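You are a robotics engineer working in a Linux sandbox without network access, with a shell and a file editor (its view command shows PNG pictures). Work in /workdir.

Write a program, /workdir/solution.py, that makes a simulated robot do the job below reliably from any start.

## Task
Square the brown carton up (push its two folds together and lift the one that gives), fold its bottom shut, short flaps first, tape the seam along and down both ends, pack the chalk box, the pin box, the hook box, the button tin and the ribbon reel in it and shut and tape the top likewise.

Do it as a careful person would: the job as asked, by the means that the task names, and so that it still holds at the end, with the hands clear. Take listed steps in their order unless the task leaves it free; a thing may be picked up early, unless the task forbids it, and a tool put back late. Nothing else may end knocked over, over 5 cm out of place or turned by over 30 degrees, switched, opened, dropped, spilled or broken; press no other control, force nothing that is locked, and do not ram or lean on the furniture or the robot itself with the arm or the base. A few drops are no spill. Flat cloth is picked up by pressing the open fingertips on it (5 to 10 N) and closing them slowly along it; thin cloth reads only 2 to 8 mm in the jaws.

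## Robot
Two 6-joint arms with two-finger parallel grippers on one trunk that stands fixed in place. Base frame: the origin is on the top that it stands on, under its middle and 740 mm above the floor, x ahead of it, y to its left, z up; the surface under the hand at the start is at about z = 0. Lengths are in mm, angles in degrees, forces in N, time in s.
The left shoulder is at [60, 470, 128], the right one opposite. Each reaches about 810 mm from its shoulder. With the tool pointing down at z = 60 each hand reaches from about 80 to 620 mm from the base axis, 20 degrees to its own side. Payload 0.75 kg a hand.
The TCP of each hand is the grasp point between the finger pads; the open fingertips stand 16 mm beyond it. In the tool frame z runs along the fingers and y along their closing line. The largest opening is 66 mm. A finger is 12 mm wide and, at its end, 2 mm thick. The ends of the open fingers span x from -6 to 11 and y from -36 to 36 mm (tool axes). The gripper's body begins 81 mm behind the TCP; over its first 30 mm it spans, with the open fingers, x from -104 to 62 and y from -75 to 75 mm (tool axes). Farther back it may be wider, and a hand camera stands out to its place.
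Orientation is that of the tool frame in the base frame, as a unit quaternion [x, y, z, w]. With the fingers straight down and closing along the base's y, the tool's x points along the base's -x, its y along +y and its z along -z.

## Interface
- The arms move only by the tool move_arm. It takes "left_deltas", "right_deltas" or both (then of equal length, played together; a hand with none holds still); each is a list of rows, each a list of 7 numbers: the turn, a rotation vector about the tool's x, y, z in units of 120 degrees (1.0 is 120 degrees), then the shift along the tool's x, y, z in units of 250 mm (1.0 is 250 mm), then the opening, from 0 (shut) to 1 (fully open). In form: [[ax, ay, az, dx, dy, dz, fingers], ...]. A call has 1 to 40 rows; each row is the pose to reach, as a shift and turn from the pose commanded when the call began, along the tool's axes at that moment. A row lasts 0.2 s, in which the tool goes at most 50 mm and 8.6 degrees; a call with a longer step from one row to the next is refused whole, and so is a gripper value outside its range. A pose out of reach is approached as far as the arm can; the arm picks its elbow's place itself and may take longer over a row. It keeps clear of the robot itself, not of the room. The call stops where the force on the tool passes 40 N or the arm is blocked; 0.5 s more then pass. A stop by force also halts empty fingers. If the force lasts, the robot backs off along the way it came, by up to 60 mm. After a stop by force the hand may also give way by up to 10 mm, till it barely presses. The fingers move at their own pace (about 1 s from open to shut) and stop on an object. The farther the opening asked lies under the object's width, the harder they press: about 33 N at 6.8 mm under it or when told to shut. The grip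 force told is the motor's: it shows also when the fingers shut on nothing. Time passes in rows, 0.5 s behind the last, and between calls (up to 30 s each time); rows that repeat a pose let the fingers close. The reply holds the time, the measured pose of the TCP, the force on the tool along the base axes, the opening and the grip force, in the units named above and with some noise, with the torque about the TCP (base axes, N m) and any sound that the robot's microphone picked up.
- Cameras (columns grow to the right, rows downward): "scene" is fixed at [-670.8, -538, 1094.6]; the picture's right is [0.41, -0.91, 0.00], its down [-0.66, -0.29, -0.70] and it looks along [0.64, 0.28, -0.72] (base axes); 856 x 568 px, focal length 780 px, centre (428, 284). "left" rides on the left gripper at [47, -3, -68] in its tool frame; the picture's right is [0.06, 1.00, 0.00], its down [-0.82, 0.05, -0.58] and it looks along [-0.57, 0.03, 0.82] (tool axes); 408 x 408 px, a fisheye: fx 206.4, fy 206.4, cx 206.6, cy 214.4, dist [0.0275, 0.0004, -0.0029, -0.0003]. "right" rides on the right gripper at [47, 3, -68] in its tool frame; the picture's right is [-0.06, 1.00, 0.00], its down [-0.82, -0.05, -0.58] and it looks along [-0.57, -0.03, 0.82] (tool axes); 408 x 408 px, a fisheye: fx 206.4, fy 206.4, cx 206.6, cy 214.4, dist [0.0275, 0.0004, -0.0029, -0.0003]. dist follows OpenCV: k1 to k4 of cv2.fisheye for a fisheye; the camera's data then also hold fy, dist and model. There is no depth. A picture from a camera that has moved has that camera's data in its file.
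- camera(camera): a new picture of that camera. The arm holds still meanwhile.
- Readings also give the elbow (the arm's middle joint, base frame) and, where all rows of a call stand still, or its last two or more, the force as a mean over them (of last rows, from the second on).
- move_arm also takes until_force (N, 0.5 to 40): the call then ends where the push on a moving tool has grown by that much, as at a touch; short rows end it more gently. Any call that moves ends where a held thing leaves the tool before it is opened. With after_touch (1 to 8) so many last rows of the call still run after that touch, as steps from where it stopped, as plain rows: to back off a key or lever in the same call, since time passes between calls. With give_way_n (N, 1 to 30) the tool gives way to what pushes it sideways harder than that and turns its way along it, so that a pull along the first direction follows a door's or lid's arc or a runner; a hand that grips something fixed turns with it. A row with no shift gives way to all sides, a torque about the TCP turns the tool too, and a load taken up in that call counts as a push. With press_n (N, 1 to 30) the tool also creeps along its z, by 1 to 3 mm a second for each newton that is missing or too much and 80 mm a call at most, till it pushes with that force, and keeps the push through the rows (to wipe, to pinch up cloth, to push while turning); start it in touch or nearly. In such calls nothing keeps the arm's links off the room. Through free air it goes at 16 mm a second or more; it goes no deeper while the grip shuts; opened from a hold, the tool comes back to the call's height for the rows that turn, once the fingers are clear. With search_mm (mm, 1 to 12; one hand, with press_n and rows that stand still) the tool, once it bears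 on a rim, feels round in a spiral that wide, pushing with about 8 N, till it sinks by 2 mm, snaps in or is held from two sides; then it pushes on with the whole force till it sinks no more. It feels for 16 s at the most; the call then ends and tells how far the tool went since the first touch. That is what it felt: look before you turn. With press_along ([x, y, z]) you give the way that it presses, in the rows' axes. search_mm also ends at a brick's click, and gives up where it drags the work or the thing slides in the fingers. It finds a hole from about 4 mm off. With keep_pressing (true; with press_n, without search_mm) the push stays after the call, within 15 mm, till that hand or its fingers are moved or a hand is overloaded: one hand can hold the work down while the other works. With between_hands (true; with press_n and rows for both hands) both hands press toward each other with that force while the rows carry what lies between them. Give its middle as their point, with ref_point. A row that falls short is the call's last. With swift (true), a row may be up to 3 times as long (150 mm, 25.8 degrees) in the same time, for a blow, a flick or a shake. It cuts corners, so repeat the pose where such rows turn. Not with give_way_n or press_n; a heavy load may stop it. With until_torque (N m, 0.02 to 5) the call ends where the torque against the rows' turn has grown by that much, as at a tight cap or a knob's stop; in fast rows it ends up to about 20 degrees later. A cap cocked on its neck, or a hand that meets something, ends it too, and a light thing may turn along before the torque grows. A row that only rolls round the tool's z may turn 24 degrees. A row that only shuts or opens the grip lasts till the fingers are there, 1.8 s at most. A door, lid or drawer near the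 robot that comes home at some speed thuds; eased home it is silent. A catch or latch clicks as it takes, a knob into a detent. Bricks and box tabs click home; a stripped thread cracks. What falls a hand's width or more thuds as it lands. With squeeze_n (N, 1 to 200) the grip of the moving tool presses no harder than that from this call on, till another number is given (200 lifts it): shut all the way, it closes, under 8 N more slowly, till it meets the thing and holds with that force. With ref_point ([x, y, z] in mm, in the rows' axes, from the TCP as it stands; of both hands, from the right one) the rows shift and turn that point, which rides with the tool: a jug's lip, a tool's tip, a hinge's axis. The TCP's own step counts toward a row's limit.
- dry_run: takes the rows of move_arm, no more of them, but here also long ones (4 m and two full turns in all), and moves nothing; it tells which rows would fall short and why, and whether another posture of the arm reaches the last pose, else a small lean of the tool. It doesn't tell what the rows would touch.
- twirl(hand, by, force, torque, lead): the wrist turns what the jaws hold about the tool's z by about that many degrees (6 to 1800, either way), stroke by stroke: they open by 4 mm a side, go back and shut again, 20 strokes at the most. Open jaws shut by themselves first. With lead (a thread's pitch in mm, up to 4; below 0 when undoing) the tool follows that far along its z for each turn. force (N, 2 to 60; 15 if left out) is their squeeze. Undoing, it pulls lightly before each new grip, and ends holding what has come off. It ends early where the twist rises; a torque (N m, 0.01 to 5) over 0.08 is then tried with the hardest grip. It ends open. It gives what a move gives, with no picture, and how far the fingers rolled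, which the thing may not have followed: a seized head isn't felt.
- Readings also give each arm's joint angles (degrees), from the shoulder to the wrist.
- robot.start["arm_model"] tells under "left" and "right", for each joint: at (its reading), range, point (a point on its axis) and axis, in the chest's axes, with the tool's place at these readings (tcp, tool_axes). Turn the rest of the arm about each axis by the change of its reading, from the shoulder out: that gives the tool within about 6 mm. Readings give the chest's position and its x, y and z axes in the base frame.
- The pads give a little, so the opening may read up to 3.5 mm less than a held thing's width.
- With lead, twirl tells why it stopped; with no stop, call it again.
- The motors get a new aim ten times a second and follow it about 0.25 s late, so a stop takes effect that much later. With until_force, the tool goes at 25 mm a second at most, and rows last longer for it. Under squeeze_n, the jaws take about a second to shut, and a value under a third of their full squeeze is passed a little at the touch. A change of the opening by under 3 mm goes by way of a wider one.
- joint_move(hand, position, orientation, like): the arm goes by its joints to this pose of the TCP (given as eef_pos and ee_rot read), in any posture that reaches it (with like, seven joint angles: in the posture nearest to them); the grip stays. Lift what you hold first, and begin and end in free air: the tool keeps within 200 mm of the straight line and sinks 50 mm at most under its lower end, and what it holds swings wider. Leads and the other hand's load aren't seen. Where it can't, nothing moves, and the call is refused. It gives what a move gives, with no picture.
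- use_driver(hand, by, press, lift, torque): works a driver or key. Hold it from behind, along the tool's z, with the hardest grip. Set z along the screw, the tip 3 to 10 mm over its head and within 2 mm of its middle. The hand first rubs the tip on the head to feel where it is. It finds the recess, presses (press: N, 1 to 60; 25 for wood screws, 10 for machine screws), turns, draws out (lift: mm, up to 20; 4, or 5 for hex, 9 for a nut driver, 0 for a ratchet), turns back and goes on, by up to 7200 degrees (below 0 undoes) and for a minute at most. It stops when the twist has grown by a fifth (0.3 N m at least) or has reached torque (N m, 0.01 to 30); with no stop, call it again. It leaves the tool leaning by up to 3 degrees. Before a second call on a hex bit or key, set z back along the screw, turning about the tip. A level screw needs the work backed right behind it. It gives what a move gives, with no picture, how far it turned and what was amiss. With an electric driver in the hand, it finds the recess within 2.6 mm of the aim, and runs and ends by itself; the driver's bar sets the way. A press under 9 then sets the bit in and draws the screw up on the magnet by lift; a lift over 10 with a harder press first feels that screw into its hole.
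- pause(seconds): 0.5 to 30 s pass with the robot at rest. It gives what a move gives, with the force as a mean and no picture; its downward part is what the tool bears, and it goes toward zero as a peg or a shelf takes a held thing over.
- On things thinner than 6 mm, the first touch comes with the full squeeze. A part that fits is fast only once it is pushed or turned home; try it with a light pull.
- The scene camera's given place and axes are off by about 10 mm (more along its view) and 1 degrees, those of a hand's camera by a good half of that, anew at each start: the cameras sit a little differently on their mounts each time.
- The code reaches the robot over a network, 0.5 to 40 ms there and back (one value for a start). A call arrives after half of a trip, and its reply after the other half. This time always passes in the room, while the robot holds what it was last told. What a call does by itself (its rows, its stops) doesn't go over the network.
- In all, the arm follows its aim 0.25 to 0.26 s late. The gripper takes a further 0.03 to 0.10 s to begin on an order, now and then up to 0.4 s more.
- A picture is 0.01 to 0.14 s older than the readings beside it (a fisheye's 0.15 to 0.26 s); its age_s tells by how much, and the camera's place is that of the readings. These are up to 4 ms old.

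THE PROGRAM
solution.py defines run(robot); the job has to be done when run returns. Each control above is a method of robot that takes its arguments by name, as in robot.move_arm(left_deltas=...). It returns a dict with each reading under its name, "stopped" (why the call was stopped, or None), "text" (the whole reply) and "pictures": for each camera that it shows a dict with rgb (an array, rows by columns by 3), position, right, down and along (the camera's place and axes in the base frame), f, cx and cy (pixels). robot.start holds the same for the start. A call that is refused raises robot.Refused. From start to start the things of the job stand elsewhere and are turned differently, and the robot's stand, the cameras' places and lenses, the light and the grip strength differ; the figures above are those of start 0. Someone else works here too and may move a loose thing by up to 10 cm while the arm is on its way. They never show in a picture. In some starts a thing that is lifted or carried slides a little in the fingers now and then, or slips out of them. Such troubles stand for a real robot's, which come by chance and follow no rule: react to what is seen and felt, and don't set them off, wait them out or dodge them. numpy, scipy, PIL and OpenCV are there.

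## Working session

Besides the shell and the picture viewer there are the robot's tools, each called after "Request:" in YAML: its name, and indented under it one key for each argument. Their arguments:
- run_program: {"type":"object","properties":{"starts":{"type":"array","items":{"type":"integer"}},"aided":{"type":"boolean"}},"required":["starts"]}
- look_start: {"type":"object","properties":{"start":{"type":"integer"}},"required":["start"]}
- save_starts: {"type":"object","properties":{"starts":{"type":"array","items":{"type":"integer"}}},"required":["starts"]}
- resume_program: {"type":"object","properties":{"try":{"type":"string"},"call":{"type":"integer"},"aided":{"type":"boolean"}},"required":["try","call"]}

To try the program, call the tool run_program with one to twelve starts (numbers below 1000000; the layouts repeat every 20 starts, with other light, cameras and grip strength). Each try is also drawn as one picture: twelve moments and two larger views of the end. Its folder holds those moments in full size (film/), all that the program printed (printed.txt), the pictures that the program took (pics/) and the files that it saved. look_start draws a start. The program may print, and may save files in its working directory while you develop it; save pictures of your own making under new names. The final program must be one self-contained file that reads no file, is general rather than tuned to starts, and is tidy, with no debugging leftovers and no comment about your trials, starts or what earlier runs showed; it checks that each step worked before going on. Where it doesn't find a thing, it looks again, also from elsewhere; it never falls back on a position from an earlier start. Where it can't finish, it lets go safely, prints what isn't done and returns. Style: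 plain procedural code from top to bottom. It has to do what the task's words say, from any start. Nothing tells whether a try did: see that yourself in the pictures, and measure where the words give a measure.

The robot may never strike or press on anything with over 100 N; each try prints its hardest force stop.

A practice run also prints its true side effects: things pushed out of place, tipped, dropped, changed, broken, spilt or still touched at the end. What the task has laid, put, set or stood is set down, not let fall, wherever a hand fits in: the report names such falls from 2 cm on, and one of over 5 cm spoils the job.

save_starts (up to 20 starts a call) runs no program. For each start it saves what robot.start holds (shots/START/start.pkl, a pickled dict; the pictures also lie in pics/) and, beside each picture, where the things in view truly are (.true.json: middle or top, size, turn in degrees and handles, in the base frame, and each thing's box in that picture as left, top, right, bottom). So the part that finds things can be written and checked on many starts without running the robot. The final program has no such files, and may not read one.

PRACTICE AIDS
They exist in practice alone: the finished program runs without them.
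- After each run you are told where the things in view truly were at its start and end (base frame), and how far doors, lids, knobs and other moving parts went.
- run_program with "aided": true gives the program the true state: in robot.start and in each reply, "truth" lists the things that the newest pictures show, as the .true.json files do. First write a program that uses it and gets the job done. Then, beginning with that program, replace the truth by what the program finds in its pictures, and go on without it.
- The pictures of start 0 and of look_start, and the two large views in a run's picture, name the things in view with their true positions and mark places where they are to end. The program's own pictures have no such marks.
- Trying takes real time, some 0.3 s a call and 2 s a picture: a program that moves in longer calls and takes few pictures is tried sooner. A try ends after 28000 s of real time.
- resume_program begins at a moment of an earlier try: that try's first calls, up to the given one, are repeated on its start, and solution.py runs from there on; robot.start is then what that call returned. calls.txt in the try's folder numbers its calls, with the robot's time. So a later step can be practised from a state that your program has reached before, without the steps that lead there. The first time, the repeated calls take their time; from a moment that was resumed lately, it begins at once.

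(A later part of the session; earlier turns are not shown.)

```bash
cd /workdir; sed -n 1,480p src/p3.py
```

```text
# ---------------------------------------------------------------- sliding things about

WORK = placed(200, -20, 15)  # where both hands reach the carton and the tape gun passes the camera pole
STATIONS = [(x, y) for x in range(130, 251, 15) for y in range(180, 331, 15)]  # for the board, left of the carton


def drag(ways, force):
    """Presses the fingertips of one or both hands on a thing and slides it along their ways. It takes two hands to turn it."""
    swing(**{hand: shifted(way[0], Z * 70) for hand, way in ways.items()})
    move(**{hand: shifted(way[0], Z * 20) for hand, way in ways.items()})
    settle(*ways)
    for hand, way in ways.items():
        if abs(touch(hand, way[0].p[2])) > 14:
            raise Trouble('the fingertips have come down on something else')
    give = {hand: Z * (rig.aim[hand].p[2] - way[0].p[2]) for hand, way in ways.items()}
    push = dict.fromkeys(ways, 0.)
    paths = {hand: ways[hand][:1] * 3 + path + path[-1:] * 2 for hand, path in in_steps(ways, 30, 6).items()}
    for step in range(1, min(map(len, paths.values()))):
        for hand, path in paths.items():
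            push[hand] += np.clip(force - force_on(hand)[2], -10, 10) * 0.8
            give[hand] += 0.7 * level(path[step - 1].p - pose_of(hand).p) * (step > 2)
        if not move(**{hand: shifted(path[step], give[hand] - Z * push[hand] * softness(hand, path[step].p))
                       for hand, path in paths.items()}, mm=11, deg=3, may_stop=True):
            break
    move(**{hand: [Pose(pose_of(hand).p + Z * rise, rig.aim[hand].R) for rise in (5, 70)] for hand in ways})


def fingers_on(hand, pose, spot, side):
    """Fingertips on a spot of a thing with the camera towards one of its sides; they slant where that helps the arm."""
    point, side = local(pose, *spot), pose.R @ side
    inward = level(SHOULDER[hand] - point)
    slant = np.interp(np.linalg.norm(inward), [170, 300, 500, 600], [22, 0, 0, -18]) * (side @ unit(inward))
    return tips_at(point, slanted(side, slant, side))


def slide(hand, spot, side, way, opening, force):
    """Drags a thing by one spot through a list of its poses."""
    rig.opening[hand] = opening
    drag({hand: [fingers_on(hand, pose, spot, side) for pose in way]}, force)


def towards_shoulder(hand, pose, spot):
    return pose.R.T @ unit(level(SHOULDER[hand] - local(pose, *spot)))


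def gap_to(name, item, points):
    """Level distance of points from an item's outline."""
    size = ITEMS[name]
    offset = ((points - item.p) @ item.R)[..., :2]
    if size.round:
        return np.linalg.norm(offset, axis=-1) - size.width / 2
    beyond = np.abs(offset) - [size.length / 2, size.width / 2]
    return np.linalg.norm(np.maximum(beyond, 0), axis=-1) + np.minimum(beyond.max(axis=-1), 0)


def flap_room(pose, box):
    """How far the hand's body is from the open carton."""
    return (np.abs((pose.p + HAND_CORNERS @ pose.R.T - box.p) @ box.R) - [HALF_LENGTH, 140, 168]).max(axis=1).min()


def free_spot(board, items, way, box):
    """A place on the board with room for two fingertips, from which a pull does not turn it; and the camera's side."""
    travel = board.R.T @ (way[-1].p - board.p)

    def worth(spot):
        tips = spot + np.outer([-32, 32], X)
        room = [(BOARD[:2] - np.abs(tips[:, :2])).min() + 10, 24]
        room += [gap_to(name, item, board.p + tips @ board.R.T).min() for name, item in items.items()]
        return min(room) - 0.001 * abs(np.cross(spot, travel)[2]) - 0.01 * np.linalg.norm(spot[:2])

    def arm_room(spot, side):
        poses = [fingers_on(LEFT, pose, spot, side) for pose in way]
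        room = [min(2 * joint_room(LEFT, shifted(pose, Z * 70)) - 6, base_room(LEFT, pose)) for pose in poses]
        return min(0, *room, *[0.5 * flap_room(pose, box) - 5 for pose in poses if box]) + 0.5 * board.R[:, 1] @ (Y - X) * side[1]

    spots = sorted((np.array([x, y, BOARD[2]]) for x in range(-100, 101, 10) for y in range(-70, 71, 5)), key=worth)
    return max(((spot, side) for spot in spots[-150:] for side in (Y, -Y)), key=lambda choice: worth(choice[0]) + arm_room(*choice))


def slide_between_items(board, items, way, box):
    """Has a last look at the items from just above, before the fingers go down on the board."""
    rig.opening[LEFT] = 62
    swing(left=shifted(fingers_on(LEFT, board, *free_spot(board, items, way, box)), Z * 80), hold=2)
    items = {**items, **moved(look(LEFT), items)}
    slide(LEFT, *free_spot(board, items, way, box), way, 62, 16)


def carried(items, board, place):
    """Where the items come to lie when the board is moved."""
    R = place.R @ board.R.T
    return {name: Pose(place.p + R @ (item.p - board.p), R @ item.R) if item.p[2] > 0 else item for name, item in items.items()}


def outline(pose, first, last, half_width):
    corners = [local(pose, x, y * half_width) for x, y in ((first, -1), (last, -1), (last, 1), (first, 1), (first, -1))]
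    return np.vstack([np.linspace(*side, 12) for side in zip(corners, corners[1:])])


def board_room(board, items, taken):
    """The board's least clearance from the points taken, the pole, the left arm's base and the back of the table."""
    beyond = np.abs((np.vstack([taken, [[48, 0, 0], [34, 34, 0], [0, 48, 0]]]) - board.p) @ board.R)[:, :2] - BOARD[:2]
    edge = outline(board, -BOARD[0], BOARD[0], BOARD[1])
    room = [beyond.max(axis=1).min(), (np.interp(edge[:, 1], [190, 260], [375, 320]) - edge[:, 0]).min()]
    return min(room + [gap_to(name, item, SHOULDER[LEFT]) - 95 for name, item in items.items()])


def slide_board(board, items, worth, enough, stations, box=None):
    """Slides the board to where it is worth most, till it is worth enough; returns it and the items as they then lie."""
    for attempt in range(5):
        places = [placed(x, y, yaw_of(board)) for x, y in stations]
        if worth(board, items) > enough:
            return board, items
        goal = max(places, key=lambda place: worth(place, carried(items, board, place)) - 0.02 * apart(place, board)[0])
        if worth(board, items) > worth(goal, carried(items, board, goal)) - 4 - 3 * attempt:
            return board, items
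        way = [board, goal]
        if apart(board, goal)[0] > 150:
            low = min(way, key=lambda pose: pose.p[1])
            way.insert(1, placed(min(low.p[0], 215), max(low.p[1], 110), yaw_of(board)))
        slid = tried(slide_between_items, board, items, way, box)
        board, items = slid and tried(see_goods, goal, items) or see_goods(board, items)
    raise Trouble('the board does not slide to its place')


def clear_board(board, items):
    """Makes room for squaring the carton up."""
    taken = np.vstack([outline(SQUARING, -140, 260, 122), outline(WORK, -HALF_LENGTH, HALF_LENGTH, HALF_WIDTH + 30)])
    under_hand = outline(SQUARING, -285, -235, 42)

    def worth(place, goods):
        return min(25, board_room(place, goods, taken), *[gap_to(name, item, under_hand).min() for name, item in goods.items()])

    return slide_board(board, items, worth, 8, STATIONS)[0]


def return_board(home, board):
    slide_board(*see_goods(board, []), lambda place, items: -apart(place, home)[0], -15, [home.p[:2]])


# ---------------------------------------------------------------- squaring up

SQUARING = placed(183, -45, -121)  # the wall that lies on the table, with the flat carton between pole and leaflet


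def turning_grip(way):
    """The right hand's way on the flat carton: as far from the left fold as the arm's base, the pole and the leaflet allow."""
    def poses(x, y):
        return [tips_at(local(pose, x, y, 13), SQUARING.R @ slanted(X, 3, X)) for pose in way]

    def worth(spot):
        room = [min(base_room(RIGHT, pose) - 15, pose.p[0] - 70, 215 - pose.p[0]) for pose in poses(*spot)]
        return spot[0] + 10 * min(0, *room)

    return poses(*max(((x, y) for x in range(60, 221, 20) for y in range(-80, 81, 20) if x > 130 or abs(y) > 50), key=worth))


def bring_sleeve(sleeve):
    """Slides the flat carton, whose x runs from its left fold to its right one, to where it is squared up."""
    for attempt in range(5):
        distance, angle = apart(sleeve, SQUARING)
        if distance < 9 + 2 * attempt and angle < 4 + attempt:
            return sleeve
        if sleeve.p[1] < -230:
            way = [sleeve, placed(70 + 0.4 * sleeve.p[0], -205, yaw_of(sleeve))]
            spot = [-35, 0, 12]
            tried(slide, RIGHT, spot, towards_shoulder(RIGHT, sleeve, spot), way, FULL_OPENING, 10)
        else:
            way = [sleeve, SQUARING]
            if sleeve.p[1] < -140:
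                way.insert(1, placed(148, -130, (yaw_of(sleeve) + 3 * yaw_of(SQUARING)) / 4))
            rig.opening.update(left=0, right=0)
            tried(drag, {LEFT: [tips_at(local(pose, -90, 5, 9), SQUARING.R @ slanted(X, 33, -X)) for pose in way],
                         RIGHT: turning_grip(way)}, 10)
            nudge(LEFT, Z * 80 + Y * 130)
        sleeve, _ = see_sleeve(way[-1], [2])
    raise Trouble('the flat carton does not slide to its place')


def squeeze_folds(u, start, force):
    """The right hand pushes the carton against the left one, keeping its height and line, till it bears with a force."""
    backstop = pose_of(LEFT).p
    for _ in range(24):
        off = start.p - pose_of(RIGHT).p
        push = force_on(RIGHT) @ u
        if push > force or off @ u > 65:
            return push > force
        given, backstop = level(backstop - pose_of(LEFT).p), pose_of(LEFT).p
        move(left=shifted(rig.aim[LEFT], given * 2 + u * 1.5 * (push > 5)),
             right=shifted(rig.aim[RIGHT], -u * (3 if push > 5 else 6) + (off - u * (off @ u)) * 0.8), mm=5)
    return False


def lift_fold(force):
    """Lifts the right fold round the left one, keeping up the squeeze, till it gives; else lays it down again."""
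    span, way_back = np.linalg.norm(tips_of(RIGHT) - tips_of(LEFT)), []
    for _ in range(16):
        line = tips_of(RIGHT) - tips_of(LEFT)
        if np.linalg.norm(line) < span - 7:
            return True
        along = unit(line)
        way_back.insert(0, Pose(pose_of(RIGHT).p - along * 6, rig.aim[RIGHT].R))
        nudge(RIGHT, unit(Z - along * along[2]) * 12 - along * np.clip(force - force_on(RIGHT) @ along, -4, 4) * 0.7, mm=7)
    move(right=way_back, mm=15)
    return False


def open_sleeve(sleeve, angle, height):
    """Pushes the two folds together and lifts the right one till the walls stand about square. Returns their right hinge.

    A flat carton gives most readily where the right fingertip meets it at the height of the crease."""
    u, v = sleeve.R[:, 0], sleeve.R[:, 1]
    flat = angle < 8
    left = tips_at(local(sleeve, -126, -12), slanted(u, 42, -v))
    right = tips_at(local(sleeve, 132 + 151 * cos(angle), -12, 0 if flat else 151 * sin(angle) - 3), slanted(-u, 4, u))
    rig.opening.update(left=0, right=0)
    swing(left=shifted(left, Z * 100), right=shifted(right, Z * 100))
    move(left=shifted(left, Z * 25), right=shifted(right, Z * 25))
    settle(LEFT, RIGHT)
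    touch(LEFT, left.p[2])
    left = Pose(left.p + Z * (pose_of(LEFT).p[2] - 4 - left.p[2]), left.R)
    if flat:
        touch(RIGHT, right.p[2])
        right = Pose(right.p + Z * (pose_of(RIGHT).p[2] + height - right.p[2]), right.R)
    move(left=left, right=right, hold=1)
    settle(RIGHT)
    squeezed = squeeze_folds(u, right, 23 if flat else 5)
    fold = Pose(pose_of(RIGHT).p - level(pose_of(LEFT).p), right.R)
    if not squeezed or flat and not lift_fold(26):
        move(**{hand: [Pose(pose_of(hand).p + u * away + Z * rise, rig.aim[hand].R) for rise in (3, 100)]
                for hand, away in ((LEFT, -6), (RIGHT, 6))}, mm=20)
        raise Trouble('the fold does not give')
    backstop, reached = level(pose_of(LEFT).p), np.degrees(np.arcsin(min(1, tips_of(RIGHT)[2] / 150)))
    left = Pose(backstop + Z * left.p[2] + u * 6, left.R)
    for now in [step for step in (20, 30, 45, 60, 75) if step > reached + 5] + [84]:
        arc = 150 * (u * (cos(now) - cos(angle)) + Z * (sin(now) - sin(angle)))
        move(left=left, right=shifted(fold, backstop + arc - u * 6), mm=8, hold=1)
    return level(pose_of(LEFT).p) + u * 238


def overbend(hinge, u):
    """Leans the walls over as far as they go, so that they spring back to square. Returns the pose of the wall below."""
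    R = slanted(u, 26, u)

    def at(angle, sink):
        return tips_at(hinge + 153 * (u * cos(angle) + Z * sin(angle)) + u * 6 - Z * (6 + sink), R)

    move(right=[at(90, 0), at(97, 8)], deg=4, mm=8, hold=1)
    out = shifted(rig.aim[LEFT], Z * 40 - u * 30)
    move(left=[out, shifted(out, Z * 130 - u * 80)], mm=20)
    move(right=[at(105, 10), at(115, 10)], mm=8)
    for _ in range(3):
        if tips_of(RIGHT)[2] > 119:
            move(right=[at(angle, 10) for angle in (125, 135, 150) if at(angle, 10).p[2] < rig.aim[RIGHT].p[2]], mm=5, until_force=15)
    hinge = level(pose_of(RIGHT).p + R[:, 2] * 16) + u * 102
    wait(25)
    move(right=[at(angle, min(8, (angle - 110) / 2)) for angle in (130, 120, 110, 100, 88, 76)], mm=10)
    nudge(RIGHT, Z * 80 + u * 20)
    return placed(*(hinge - u * 112)[:2], heading(u))


def square_up():
    """Returns the pose of the wall that the opened carton lies on, and the angle of the walls."""
    sleeve, angle = see_sleeve(placed(150, -270, -100), [2], sure=False)
    for height in (7.5, 5, 9, 7, 3):
        if angle < 8:
            sleeve = bring_sleeve(sleeve)
        opened = tried(lambda: overbend(open_sleeve(sleeve, angle, height), sleeve.R[:, 0]))
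        sleeve, angle = see_sleeve(opened or sleeve, [90, 55, 25, 2] if opened else [2, 25, 55, 90])
        if abs(angle - 92) < 16:
            return sleeve, angle
    raise Trouble('the carton does not stay square')


def push_past_pole(sleeve, angle):
    """Pushes the opened carton along till the right hand can get at its bottom flaps."""
    for _ in range(3):
        u = sleeve.R[:, 0]
        travel = (sleeve.p[1] + 170) / -u[1]
        if travel - 150 * cos(angle) < 10:
            return sleeve, angle
        start = tips_at(local(sleeve, -134, 0, 30), slanted(u, 45, -u))
        rig.opening[LEFT] = FULL_OPENING
        swing(left=shifted(start, Z * 60 - u * 20))
        move(left=start)
        settle(LEFT)
        nudge(LEFT, u * (travel + 18), mm=12, hold=1)
        nudge(LEFT, Z * 110 + Y * 230 + X * 60)
        sleeve, angle = see_sleeve(shifted(sleeve, u * travel), [80])
    raise Trouble('the carton does not slide past the camera pole')


def stand_on_top(sleeve, angle):
    """Takes the lying carton by its upper bottom flap and stands it at the work place, bottom up."""
    centre = local(sleeve, 151 * cos(angle), 0, 151 * sin(angle) - 73)
    hold = np.array([np.clip(48 - 90 * cos(angle), 20, 40), -100., 77.])
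    grip = pointing([-sin(35) * cos(12), cos(35) * cos(12), -sin(12)], X)
    grasp = Pose(centre + sleeve.R @ hold, sleeve.R @ grip)
    before = shifted(grasp, grasp.R[:, 2] * -74)
    rig.opening[RIGHT] = FULL_OPENING
    swing(right=Pose(before.p + Z * 35 - Y * 45, pointing(grasp.R[:, 2] - Z * 0.3, grasp.R[:, 0])))
    move(right=[shifted(before, -Y * 25), before])
    settle(RIGHT)
    move(right=grasp, hold=1)
    set_jaws(RIGHT, 0, squeeze_n=200)
    if width_of(RIGHT) < 1:
        raise Trouble('the hand has not got the flap')
    swivel = wrapped(yaw_of(WORK) + 180 - yaw_of(sleeve))
    path = []
    for tipped, share, turned in ((20, 0, 0), (45, 0, 0), (70, 0.3, 0), (90, 0.75, 0.2), (90, 1, 0.6), (90, 1, 1)):
        R = turn(Z, swivel * turned) @ sleeve.R @ turn(X, -tipped)
        point = level(centre) * (1 - share) + WORK.p * share + Z * (120 * sin(tipped) + 79 * cos(tipped) + 20)
        path.append(Pose(point + R @ hold, R @ turn(X, min(12, tipped / 5)) @ grip))
    move(right=path, mm=20, deg=6)
    settle(RIGHT)
    nudge(RIGHT, -Z * 20, mm=6, hold=1)
    set_jaws(RIGHT, 40)
    nudge(RIGHT, Z * 70)


def stand_up(sleeve, angle):
    for _ in range(3):
        tried(lambda: stand_on_top(*push_past_pole(sleeve, angle)))
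        if tried(see_carton, WORK, BOTTOM_UP, UP):
            return
        sleeve, angle = see_sleeve(sleeve, [90, 70])
    raise Trouble('the carton does not stand')


# ---------------------------------------------------------------- flaps

def on_both_sides(at, steps):
    """Poses for both hands; side is 1 for the left hand and -1 for the right one."""
    return {hand: [at(side, *np.atleast_1d(step)) for step in steps] for hand, side in ((LEFT, 1), (RIGHT, -1))}


def swing_both(at, step):
    swing(**{hand: way[0] for hand, way in on_both_sides(at, [step]).items()})


def spread_long_flaps(box, middle, last):
    """Bends them outwards, which makes room for the hands. Each open hand straddles a flap."""
    def at(side, angle, rise=0):
        out = box.R[:, 1] * side
        tip = (local(box, 0, 73 * side, middle + LONG_CREASE + rise)
               + 45 * (Z * cos(angle) + out * sin(angle)) + 3 * (Z * sin(angle) - out * cos(angle)))
        return tips_at(tip + 33 * (out * cos(10) - Z * sin(10)), slanted(-out, 10, box.R[:, 0]))

    rig.opening.update(left=FULL_OPENING, right=FULL_OPENING)
    swing_both(at, (-25, 70))
    move(**on_both_sides(at, [(-25, 50)]))
    settle(LEFT, RIGHT)
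    move(**on_both_sides(at, [(-25, 5)]), mm=15)
    settle(LEFT, RIGHT)
    move(**on_both_sides(at, np.linspace(-10, last, 8)), mm=7, hold=1)
    wait(2)
    move(**on_both_sides(at, [last - 25, last - 50, (last - 65, 20), (last - 65, 80)]), mm=15)


# fingertips on their way round a short flap: inwards from the crease, height over it, slant of the hand. At first the
# finger's back overhangs the flap's edge like a wedge, which presses the carton on the table.
SHORT_FLAP_ARC = [(-45, 54, -20), (-22, 50, -20), (0, 43, -20), (20, 39, -11), (38, 30, 1), (48, 14, 10), (50, 0, 16),
                  (45, -14, 16), (34, -30, 10), (22, -40, 4)]


def fold_short_flaps(box, middle):
    """Both at once, and far down into the carton, so that they spring back level.

    The fingers drift outwards against the skew that their lean gives the walls, and farther if a flap catches on a wall."""
    def at(side, inwards, height, slant):
        out, own = box.R[:, 0] * side, box.R[:, 1] * side
        return tips_at(local(box, (110 - inwards) * side, (0.12 * inwards + aside) * side, middle + SHORT_CREASE + height),
                       pointing(-Z - out * tan(slant) - own * tan(19), own))

    aside = -5
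    rig.opening.update(left=0, right=0)
    swing_both(at, (-40, 115, -20))
    move(**on_both_sides(at, SHORT_FLAP_ARC[:1]))
    settle(LEFT, RIGHT)
    for first in (1, 4, 4):
        if follow(**on_both_sides(at, SHORT_FLAP_ARC[first:])):
            break
        move(**on_both_sides(at, SHORT_FLAP_ARC[5:6]), mm=12)
        aside += 7
    wait(14)
    move(**on_both_sides(at, [(34, -25, 10), (44, 0, 14), (44, 40, 14), (30, 115, 0)]), mm=12)


def bring_to_work(box, middle, flaps):
    """Both hands pinch the spread long flaps and slide the carton to the work place. The left hand keeps its hold."""
    def at(side, place, angles, back=0):
        out, angle = place.R[:, 1] * side, -angles[0 if side > 0 else 1]
        R = slanted(-out, 20, place.R[:, 0])
        return Pose(local(place, 0, 77 * side, middle + LONG_CREASE) + (Z * cos(angle) + out * sin(angle)) * 54 - R[:, 2] * back, R)

    def both(*where):
        return {LEFT: [at(1, *where)], RIGHT: [at(-1, *where)]}

    rig.opening.update(left=56, right=56)
    swing(at(1, box, flaps, 75), at(-1, box, flaps, 75))
    move(**both(box, flaps, 48))
    settle(LEFT, RIGHT)
    move(**both(box, flaps), mm=15)
    move(**both(box, (-20, -20)), mm=8, hold=1)
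    settle(LEFT, RIGHT)
    rig.opening.update(left=0, right=0)
    play({hand: [rig.aim[hand]] for hand in SHOULDER}, hold=5, squeeze_n=200)
    follow(**{hand: way * 3 for hand, way in both(WORK, (-20, -20)).items()}, deg=3)
    let_go_of_flap(RIGHT)
    nudge(LEFT, -Z * 6)
    return WORK


def let_go_of_flap(hand):
    set_jaws(hand, 40)
    nudge(hand, rig.aim[hand].R[:, 2] * -70)


# a fingertip on its way round a long flap: distance from the seam, height over the crease, slant of the hand
LONG_FLAP_ARC = [(168, -5, 15), (148, 2, 18), (135, 22, 22), (112, 42, 27), (88, 54, 30), (64, 54, 33), (44, 42, 35),
                 (35, 24, 35), (33, 10, 35), (33, -2, 35)]


def fold_long_flaps(box, middle):
    """One after the other. The right hand stays astride the edge, a finger on its flap and one backing the wall."""
    def at(side, across, height, slant):
        a, out = box.R[:, 0], box.R[:, 1] * side
        tip = local(box, 0, across * side, middle + LONG_CREASE + height)
        if side > 0:
            return tips_at(tip, slanted(-out, slant, out))
        R = turn(Z, -15) @ slanted(-out, slant + 10, -a)
        return tips_at(tip - R[:, 1] * 34, R)

    for hand, side in ((RIGHT, -1), (LEFT, 1)):
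        if width_of(hand) < 12:
            let_go_of_flap(hand)
        rig.opening[hand] = FULL_OPENING
        swing(**{hand: at(side, 175, 110, 15)})
        move(**{hand: at(side, *LONG_FLAP_ARC[0])})
        settle(hand)
        move(**{hand: [at(side, *step) for step in LONG_FLAP_ARC]}, mm=8, deg=3, hold=1)
        press_down(hand, 14 if hand == RIGHT else 6)
    wait(5)
    move(left=[at(1, *step) for step in LONG_FLAP_ARC[-2:-6:-1] + [(88, 80, 34)]], mm=15)


def hold_long_flaps(box, middle):
    """The left hand takes over both flaps, one finger on each, at the near end."""
    a, b = box.R[:, 0], box.R[:, 1]
    back, across = b * sin(25) - a * cos(25), a * sin(25) + b * cos(25)

    def at(angle, rise=0):
        tip = (local(box, -61, 75, middle + LONG_CREASE + rise) - across * 26
               + 52 * (Z * cos(angle) - b * sin(angle)) + 8 * (b * cos(angle) + Z * sin(angle)))
        return tips_at(tip, slanted(-back, 30, back))

    rig.opening[LEFT] = 50
    swing(left=at(10, 45))
    move(left=at(25, 20))
    settle(LEFT)
    move(left=[at(45), at(70), at(90), at(90, -20)], mm=8, hold=1)
    away = shifted(rig.aim[RIGHT], Z * 50 - b * 50)
    move(right=[away, shifted(away, Z * 60 - b * 80)])


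def shut_flaps(middle, flaps):
    """Folds those that are still open, the short ones first. Returns the carton, with the left hand holding it shut."""
    box, flaps = see_carton(WORK, middle, flaps)
    if min(flaps[2:]) < 82 and max(flaps[:2]) > -15:
        spread_long_flaps(box, middle, 85)
        box, flaps = see_carton(box, middle, (-33, -33, *flaps[2:]))
    if min(flaps[2:]) < 82:
        fold_short_flaps(box, middle)
        box, flaps = see_carton(box, middle, (*flaps[:2], 92, 92))
    if min(flaps[2:]) < 82:
        raise Trouble('a short flap has sprung back')
    if max(flaps[:2]) < 0:
        box = bring_to_work(box, middle, flaps)
    elif max(apart(box, WORK)[0] / 4, apart(box, WORK)[1]) > 5:
        box = slide_carton(box, middle, [WORK])
    fold_long_flaps(box, middle)
```

```bash
cd /workdir; sed -n 481,940p src/p3.py
```

```text
    box, flaps = see_carton(box, middle, (50, 88, 92, 92), [LEFT])
    if flaps[0] < 30 or flaps[1] < 70:
        raise Trouble('a long flap has not gone down')
    hold_long_flaps(box, middle)
    box, flaps = see_carton(box, middle, SHUT, [RIGHT])
    if min(flaps) < 70:
        raise Trouble('a long flap has slipped from the hand')
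    return box


# ---------------------------------------------------------------- the tape gun

GUN_PLACES = [placed(50, -680, 0), placed(400, -200, -130), placed(400, -640, 130)]  # its own, then those under its way


def fetch_gun(gun):
    """Lifts the fallen gun by the end of its handle, so that it hangs, and lays it down in its place, hub up."""
    ahead, spot = gun.R[:, 0], level(local(gun, -25)) + Z * 26
    slant = 0.1 * np.clip((SHOULDER[RIGHT] - spot) @ ahead - 300, 0, 250)
    side = max((1, -1), key=lambda sign: joint_room(RIGHT, Pose(spot, slanted(-ahead, slant, ahead * sign))))
    grasp = Pose(spot, slanted(-ahead, slant, ahead * side))
    rig.opening[RIGHT] = FULL_OPENING
    swing(right=shifted(grasp, Z * 120))
    move(right=shifted(grasp, Z * 40))
    settle(RIGHT)
    move(right=grasp, hold=1)
    settle(RIGHT)
    set_jaws(RIGHT, 0, squeeze_n=13)
    if abs(width_of(RIGHT) - 23) > 6:
        raise Trouble('the hand has not got the tape gun')
    hanging = Pose(np.array([270., -290. if spot[1] > SHOULDER[RIGHT][1] else -640., 345.]), pointing(-Z, ahead * side))
    halfway = between(grasp, hanging, 0.25)
    move(right=[Pose(level(halfway.p) + Z * 190, halfway.R), hanging], mm=15)
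    home = chained(rig.gun_home, inverse(gun_grasp(placed(0, 0, 0))))
    ahead = unit(level(home.R[:, 0]))
    down = Pose(level(local(home, -25)) + Z * 30, pointing(-Z, ahead * side * gun.R[2, 2]))
    down = shifted(down, Y * min(0, base_room(RIGHT, down) - 8))
    for pose in (Pose(np.array([255., -470., 345.]), DOWN), shifted(down, ahead * 265 + Z * 300)):
        play({RIGHT: joint_path(RIGHT, rig.aim[RIGHT], pose)}, hold=2)
    rise = 245 + touch(RIGHT, 275)
    move(right=[shifted(down, ahead * 265 * (1 - sin(angle)) + Z * rise * cos(angle)) for angle in range(10, 91, 10)], mm=12, hold=1)
    set_jaws(RIGHT, 55)
    nudge(RIGHT, Z * 120)


def find_gun():
    for place in GUN_PLACES:
        gun = tried(see_gun, place, False, hands=[RIGHT])
        if gun:
            return gun
    raise Trouble('the tape gun is not to be found')


def gun_in_place():
    """Sees the gun lying in its place. If it has fallen elsewhere, or on its hub, it is fetched first."""
    for attempt in range(3):
        gun = find_gun()
        if not rig.gun_home:
            return gun
        distance, angle = apart(gun_grasp(gun), rig.gun_home)
        if gun.R[2, 2] > 0 and distance < 50 + 20 * attempt and angle < 30 + 5 * attempt:
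            return gun
        fetch_gun(gun)
    raise Trouble('the tape gun does not come to lie in its place')


def in_reach(hand, poses):
    return 'fall short' not in rig.robot.dry_run(**{hand + '_deltas': rows_for(hand, poses)})['text']


def take_gun(box, middle):
    """Brings it to the carton and returns its pose in the tool's frame. A gun too near the arm's base is first slid outwards.

    It is lifted with a light grip, so that it droops to its rest and cannot do so later."""
    gun = gun_in_place()
    for slides_left in (2, 1, 0):
        grasp = gun_grasp(gun)
        swing(right=shifted(grasp, Z * 130))
        if not slides_left or in_reach(RIGHT, [shifted(grasp, Y * 5)]):
            break
        goal = shifted(gun, -Y * 18)
        spot = HUB + Z * 54
        slide(RIGHT, spot, towards_shoulder(RIGHT, gun, spot), [gun, goal], 50, 14)
        gun = see_gun(goal)
    rig.opening[RIGHT] = 58
    move(right=shifted(grasp, Z * 40))
    settle(RIGHT)
    move(right=grasp, hold=1)
    settle(RIGHT)
    take_hold(RIGHT, 'tape gun', 23, 18)
    rig.taken[RIGHT] = rig.gun_home = rig.gun_home or rig.taken[RIGHT]
    nudge(RIGHT, Z * 110, mm=15, hold=2)
    nudge(RIGHT, Z * 40, mm=15, squeeze_n=200)
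    held = see_grip()
    nudge(RIGHT, Z * 120)
    swing(right=gun_at(box, middle, held, *BESIDE_CARTON))
    return see_grip(held)


def gun_at(box, middle, held, place, lean):
    """The tool pose that puts the roller at a place on the lid, with the gun leaning towards the robot."""
    a, b = box.R[:, 0], box.R[:, 1]
    roller = Pose(local(box, *place) + Z * (middle + LID), turn(b, -lean) @ np.column_stack([-Z, a, -b]))
    return chained(roller, inverse(Pose(local(held, *ROLLER), held.R)))


# The roller's aim: along the seam, over the lid, and the gun's lean. The aim lies inside the carton, and the arm's give
# turns that into the pressure that makes the tape stick. At the far end the stretched arm sags by about 20 mm.
BESIDE_CARTON = (0, -235, 150), 30
ONTO_FAR_END = [(134, -28, 12), (105, -26, 6), (80, -18, 5)]
UP_FAR_END = [(77, -6, 7), (78, 6, 11), (83, 17, 20)]
ROUND_FAR_EDGE = (98, 27, 28)
ONTO_LID = [(93, 30, 22), (87, 14, 16)]
FAR_HALF = [(83, 2, 12), (52, 0, 12), (18, -2, 12)]
NEAR_HALF = [(-14, -5, 15), (-46, -11, 20), (-74, -17, 27), (-98, -22, 34), (-114, -25, 40)]
ROUND_NEAR_EDGE = [(-138, -8, 52), (-146, 2, 58), (-140, -8, 58)]
ONTO_NEAR_END = [(-124, -10, 58), (-110, -4, 58), (-98, 3, 58)]
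GUN_SWAY = 4.  # how far left of its reckoned place the weight of the gun bends the roller


def steady_from_side(box, middle):
    """The left hand leaves the seam to the gun, and presses on the left flap instead."""
    a, b = box.R[:, 0], box.R[:, 1]
    back = b * cos(30) + a * sin(30)
    hold = tips_at(local(box, -20, 58, middle + LID + 3), slanted(-back, 48, back))
    lifted = shifted(rig.aim[LEFT], Z * (pose_of(LEFT).p[2] + 35 - rig.aim[LEFT].p[2]))
    rig.opening[LEFT] = 30
    move(left=[lifted, shifted(lifted, b * 90), shifted(hold, Z * 40), shifted(hold, Z * 12)])
    settle(LEFT)
    press_down(LEFT, 18)


def tape_seam(box, middle, held):
    """Up the far end, along the seam and down the near end, where setting the gun upright cuts the tape.

    Tells whether the strip is whole. The hand is aimed by the grip seen in the air; a load pries the gun from that."""
    a, b = box.R[:, 0], box.R[:, 1]
    trim = -Y * GUN_SWAY

    def at(along, height, lean):
        return gun_at(box, middle, held, trim + [along, 0, height], lean)

    def roller():
        return (local(chained(pose_of(RIGHT), pried), *ROLLER) - local(box, 0, -GUN_SWAY, middle + LID)) @ box.R

    def roll(*steps, force=None):
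        """Each step is repeated till the roller is on the seam, and bears on the lid with that force."""
        for step in steps:
            for _ in range(4):
                move(right=at(*step), mm=6, deg=2.5, hold=1)
                aside, missing = roller()[1], force - force_on(RIGHT)[2] if force else 0
                trim[1:] = np.clip(trim[1:] - [0.7 * aside, missing], [-40, -20], 25)
                if abs(aside) < 6 and missing < 4:
                    break

    def press_on(step):
        """Aims ever deeper into the far end till tape is heard to be laid there."""
        roll(step)
        while not rig.heard and trim[0] > -16:
            trim[0] -= 6
            roll(step)
        last, rig.heard = rig.heard[-1:], []
        return last == ['rip']

    def roll_till(reached, first, change, most, force=None):
        for step in first + np.outer(range(most), change):
            roll(step, force=force)
            if reached():
                return step
        raise Trouble('the tape gun does not do its work')

    press_down(LEFT, 16)
    move(right=[at(150, 40, 28), at(156, -5, 22), at(148, -28, 16)], hold=2)
    held = pried = see_grip(held)
    trim[2] = np.clip(-48 - roller()[2], -10, 15)
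    rig.heard.clear()
    roll(*ONTO_FAR_END)
    begun = [press_on(step) for step in UP_FAR_END]
    trim[0] = 0
    roll(ROUND_FAR_EDGE)
    roll_till(lambda: roller()[0] < 108 and roller()[2] > 5, (96, 37, 28), (0, 5, 0), 8)
    held = pried = see_grip(held)
    trim[2] = 0
    roll(*ONTO_LID)
    roll(*FAR_HALF, force=9)
    steady_from_side(box, middle)
    pried = see_grip(pried)
    roll(*NEAR_HALF, force=7)
    pried = see_grip(pried)
    roll_till(lambda: roller()[0] < -90, (-124, -27, 44), (-7, 0, 0), 10, force=6)
    trim[2] = 0
    roll(*ROUND_NEAR_EDGE)
    held = pried = see_grip(held)
    rips = len(rig.heard) + 2
    trim += [0, -10, np.clip(-16 - roller()[2], -15, 15) * 0.8]
    roll(*ONTO_NEAR_END)
    low = roll_till(lambda: roller()[2] < -33, (-88, 0, 58), (0, -5, 0), 12)
    roll_till(lambda: rig.heard[-1:] != ['rip'], low + (0, 8, -6), (0, 4, -4), 7)
    nudge(RIGHT, -a * 55 - b * 15, mm=10)
    nudge(RIGHT, Z * 90 - b * 70, mm=15)
    lifted = shifted(rig.aim[LEFT], Z * 50)
    move(left=[lifted, shifted(lifted, Z * 50 + X * 80 + Y * 40)])
    return any(begun[:2]) and rig.heard[:rips] == ['rip'] * rips


def stow_gun(box, middle, held):
    swing(right=gun_at(box, middle, held, *BESIDE_CARTON))
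    put_back(RIGHT)


def shut_and_tape(middle, flaps):
    box = retried(shut_flaps, middle, flaps)
    held = retried(take_gun, box, middle, hands=[RIGHT])
    whole = tape_seam(box, middle, held)
    if not tried(stow_gun, box, middle, held, hands=[RIGHT]):
        tried(gun_in_place, hands=[RIGHT])
    box, covered = see_taped(box, middle)
    if not whole or not covered:
        raise Trouble('the tape has not stuck all the way')
    return box


# ---------------------------------------------------------------- turning over and sliding

def turn_over(box):
    """Pinches the long walls between one left and two right fingertips and rolls the carton about that line.

    It lags behind the right hand, which therefore rolls by more than half a turn."""
    def both(angle, height, share, gap):
        place = between(box, shifted(WORK, -4 * X), share)
        a, b = place.R[:, 0], place.R[:, 1]
        centre = local(place, z=height) - (a * 8 + b * 22) * max(0, sin(angle))
        pivot = pointing(-b - Z * tan(35) - a * tan(25), -Z) @ turn(Z, 240)
        up, pitch = turn(b, -angle) @ (Z * cos(15) - a * sin(15)), 32 * cos(angle)
        roller = pointing(b * cos(pitch) - up * sin(pitch), up)
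        return tips_at(centre + b * (82 + gap), pivot), tips_at(centre - b * (82 + gap), roller)

    def go(*stages, **options):
        left, right = zip(*[both(*stage) for stage in stages])
        move(left=list(left), right=list(right), **options)

    rig.opening.update(left=0, right=FULL_OPENING)
    swing(*[shifted(pose, Z * 60) for pose in both(-12, 130, 0, 22)])
    go((-12, 102, 0, 25), (-12, 102, 0, 15))
    settle(LEFT, RIGHT)
    go((-12, 102, 0, -8), mm=5, hold=1)
    go(*[(angle, height, share, -8) for angle, height, share in (
        (-12, 137, 0), (10, 165, 0.2), (45, 180, 0.4), (90, 190, 0.6), (135, 190, 0.8), (165, 170, 1), (188, 145, 1))], mm=15, deg=6)
    go((188, 105, 1, -8), (182, 68, 1, -7), mm=6, hold=1)
    go((182, 72, 1, 20), mm=8)
    go((180, 190, 1, 30))


def turn_upright(box):
    for _ in range(3):
        tried(turn_over, box)
        if tried(see_carton, WORK, UPRIGHT, UP):
            return
        box, _ = see_taped(WORK, BOTTOM_UP)
    raise Trouble('the carton does not turn over')


OFF_BOARD_PLACE = [placed(184, -22, 15), placed(178, -32, -20), placed(141, -130, -20), placed(141, -190, -12), placed(160, -250, -5)]


def slide_carton(box, middle, way):
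    """Slides it between both hands, which bear on its long walls."""
    def both(place, gap, rise=7):
        b, height, y = place.R[:, 1], middle + rise, place.p[1]
        return (tips_at(local(place, 0, HALF_WIDTH + 5 + gap, height), slanted(-b, np.interp(y, [-140, -35], [62, 25]), b)),
                tips_at(local(place, 0, -HALF_WIDTH - 7 - gap, height), slanted(b, np.interp(y, [-250, -190], [9, 15]), -b)))

    def go(*stages, **options):
        left, right = zip(*[both(*stage) for stage in stages])
        move(left=list(left), right=list(right), **options)

    rig.opening.update(left=FULL_OPENING, right=FULL_OPENING)
    swing(*both(box, 15, 82))
    go((box, 15))
    settle(LEFT, RIGHT)
    go((box, -9), mm=5)
    go(*[(place, -9) for place in way], mm=12, deg=3, hold=1)
    go((way[-1], 4, 12), (way[-1], 4, 112), mm=15)
    return way[-1]


def slide_off_board_place(box):
    for _ in range(3):
        tried(slide_carton, box, UPRIGHT, [place for place in OFF_BOARD_PLACE if place.p[1] < box.p[1] + 25])
        swing(left=PARKED)
        box, _ = see_taped(OFF_BOARD_PLACE[-1], UPRIGHT, [RIGHT])
        if box.p[1] < OFF_BOARD_PLACE[-1].p[1] + 25:
            return
    raise Trouble('the carton does not slide out of the way')


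# ---------------------------------------------------------------- packing

OUT_OF_THE_WAY = Pose(np.array([230., -400., 280.]), DOWN)  # for the right hand


def grasp_room(name, grasp, items, box):
    """The least clearance of a grasp: from the arm's limits and base, the other items and the carton's flaps."""
    half = ITEMS[name].width / 2 + 18
    fingers = grasp.p + np.array([[x, y, 0] for x in (-10, 10) for y in (-half, half)]) @ grasp.R.T
    room = [2 * joint_room(LEFT, shifted(grasp, Z * rise)) for rise in (0, 45)]
    room += [base_room(LEFT, grasp) + 12, flap_room(grasp, box) + 4]
    room += [gap_to(other, item, fingers).min() + 8 for other, item in items.items() if other != name]
    return min(room)


def item_grasp(item, bracket_side, lean):
    out = turn(Z, bracket_side)[:, 0]
    return Pose(item.p + Z * 24 - out * 8 * sin(lean), slanted(out, lean, -out))


def best_grasp(name, items, box):
    """Returns the clearance, the compass direction of the hand's bracket and the lean."""
    item = items[name]
    sides = range(0, 360, 20) if ITEMS[name].round else (yaw_of(item), yaw_of(item) + 180)
    return max((min(grasp_room(name, item_grasp(item, side, lean), items, box), 22 - abs(lean - 22) / 10), side, lean)
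               for side in sides for lean in (16, 22, 28))


def pick(name, items, box):
    """Returns how high the hand then is over the item's underside, and its lean."""
    size, item = ITEMS[name], items[name]
    _, side, lean = best_grasp(name, items, box)
    rig.opening[LEFT] = min(FULL_OPENING, size.width + 18)
    grasp = item_grasp(item, side, lean)
    swing(left=Pose(np.array([245., 185., 200.]), grasp.R))
    move(left=shifted(grasp, Z * 45), hold=1)
    settle(LEFT)
    view = look(LEFT)
    if moved(view, items):
        raise Trouble('an item has been moved')
    close_up = fit_item([view], name, item, 20)
    seen = close_up.pose if close_up.match > 0.55 else item
    if not size.round:
        side += wrapped(yaw_of(seen) - yaw_of(item), 180)
    grasp = item_grasp(seen, side, lean)
    move(left=shifted(grasp, Z * 30), hold=1)
    settle(LEFT)
    touch(LEFT, item.p[2] + 19)
    rig.aim[LEFT] = Pose(pose_of(LEFT).p, grasp.R)
    nudge(LEFT, Z * 3)
    height = pose_of(LEFT).p[2] - item.p[2]
    if height > 36:
        raise Trouble(f'a finger has landed on the {name}')
    take_hold(LEFT, name, size.width, 20)
    nudge(LEFT, Z * 45, mm=15)
    move(left=Pose(np.array([245., 185., 205.]), grasp.R))
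    return height, lean


def place(name, box, floor, hang, lean):
    """Boxes are stacked right of the middle and round things left of it, clear of where the short flaps swing."""
    size = ITEMS[name]
    across = 33 if size.round else -35
    side = yaw_of(box) + (90 - 25 if size.round else -90)
    out = turn(Z, side)[:, 0]
    goal = Pose(local(box, 0, across, floor + hang) - out * 8 * sin(lean), slanted(out, lean, -out))
    above = Pose(local(box, 0, across * 0.6, 205), slanted(out, 5, -out))
    swing(left=above)
    move(left=Pose(local(box, 0, across * 0.7, 130), slanted(out, 10, -out)), hold=1)
    settle(LEFT)
    move(left=shifted(goal, Z * 22), mm=12, hold=1)
    settle(LEFT)
    touch(LEFT, goal.p[2])
    rig.aim[LEFT] = Pose(pose_of(LEFT).p, goal.R)
    nudge(LEFT, Z)
    if abs(width_of(LEFT) - size.width) > 8:
        raise Trouble(f'the {name} is no longer in the hand')
    del rig.taken[LEFT]
    set_jaws(LEFT, min(FULL_OPENING, size.width + 14))
    move(left=[shifted(rig.aim[LEFT], Z * 50 - out * 8), above], mm=20)


def pack_item(name, others, bench):
    """The bench remembers the board, the carton, how high each stack in it is, and what has been picked up."""
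    size, box = ITEMS[name], bench.box
    taken = outline(box, -HALF_LENGTH, HALF_LENGTH, HALF_WIDTH + 10)

    def worth(place, items):
        room = min(25, board_room(place, items, taken))
        return room if room < 3 else min(room + 10, best_grasp(name, items, box)[0])

    if name in bench.picked and lies_in(box, name):
        return
    bench.board, items = slide_board(*see_goods(bench.board, [name] + others), worth, 8, STATIONS, box)
    items[name] = see_item(name, items[name], bench.board)
    hang, lean = pick(name, items, box)
    bench.picked.add(name)
    bench.box, _ = see_carton(box, UPRIGHT, (-50, -50, -5, -5), [RIGHT])
    swing(right=OUT_OF_THE_WAY)
    place(name, bench.box, bench.floors[size.round], hang, lean)
    if not lies_in(bench.box, name) and item_fitter(name, bench.board)(look_down_on(bench.board, 0), bench.board, 240).match > 0.55:
        raise Trouble(f'the {name} is not in the carton')
    bench.floors[size.round] += size.height


def open_wide():
    """Spreads the upright carton's long flaps till the hand fits between them."""
    box, flaps = see_carton(WORK, UPRIGHT, UP)
    if max(flaps[:2]) > -38:
        spread_long_flaps(box, UPRIGHT, 110)
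        box, flaps = see_carton(box, UPRIGHT, (-50, -50, 0, 0))
    if max(flaps[:2]) > -38:
        raise Trouble('a long flap is in the way')
    return box


def pack(board):
    """Returns where the board then lies."""
    bench = SimpleNamespace(box=retried(open_wide), board=board, floors={True: 6., False: 6.}, picked=set())
    swing(right=OUT_OF_THE_WAY)
    for count, name in enumerate(ITEMS):
        retried(pack_item, name, list(ITEMS)[count + 1:], bench)
    return bench.board


# ---------------------------------------------------------------- the job

def do_job(undone):
    calibrate()
    home, items = see_goods(placed(240, 100, 0), ITEMS, sure=False)
    board = clear_board(home, items)
    stand_up(*square_up())
    undone.pop(0)
    box = retried(shut_and_tape, BOTTOM_UP, UP)
    undone.pop(0)
    turn_upright(box)
    board = pack(board)
    undone.pop(0)
    box = retried(shut_and_tape, UPRIGHT, (-50, -50, 0, 0))
    undone.pop(0)
    slide_off_board_place(box)
    return_board(home, board)
    undone.pop(0)
    retried(gun_in_place, hands=[RIGHT])
    undone.pop(0)


def run(robot):
    connect(robot)
    undone = ['squaring the carton up', 'shutting and taping its bottom', 'packing it', 'shutting and taping its top',
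              'sliding the board back to its place', 'putting the tape gun back']
    try:
        do_job(undone)
    except (Trouble, robot.Refused) as trouble:
        print(f'Stopped: {trouble}. Not done: {", ".join(undone)}.')
        tried(withdraw, hands=[])
```

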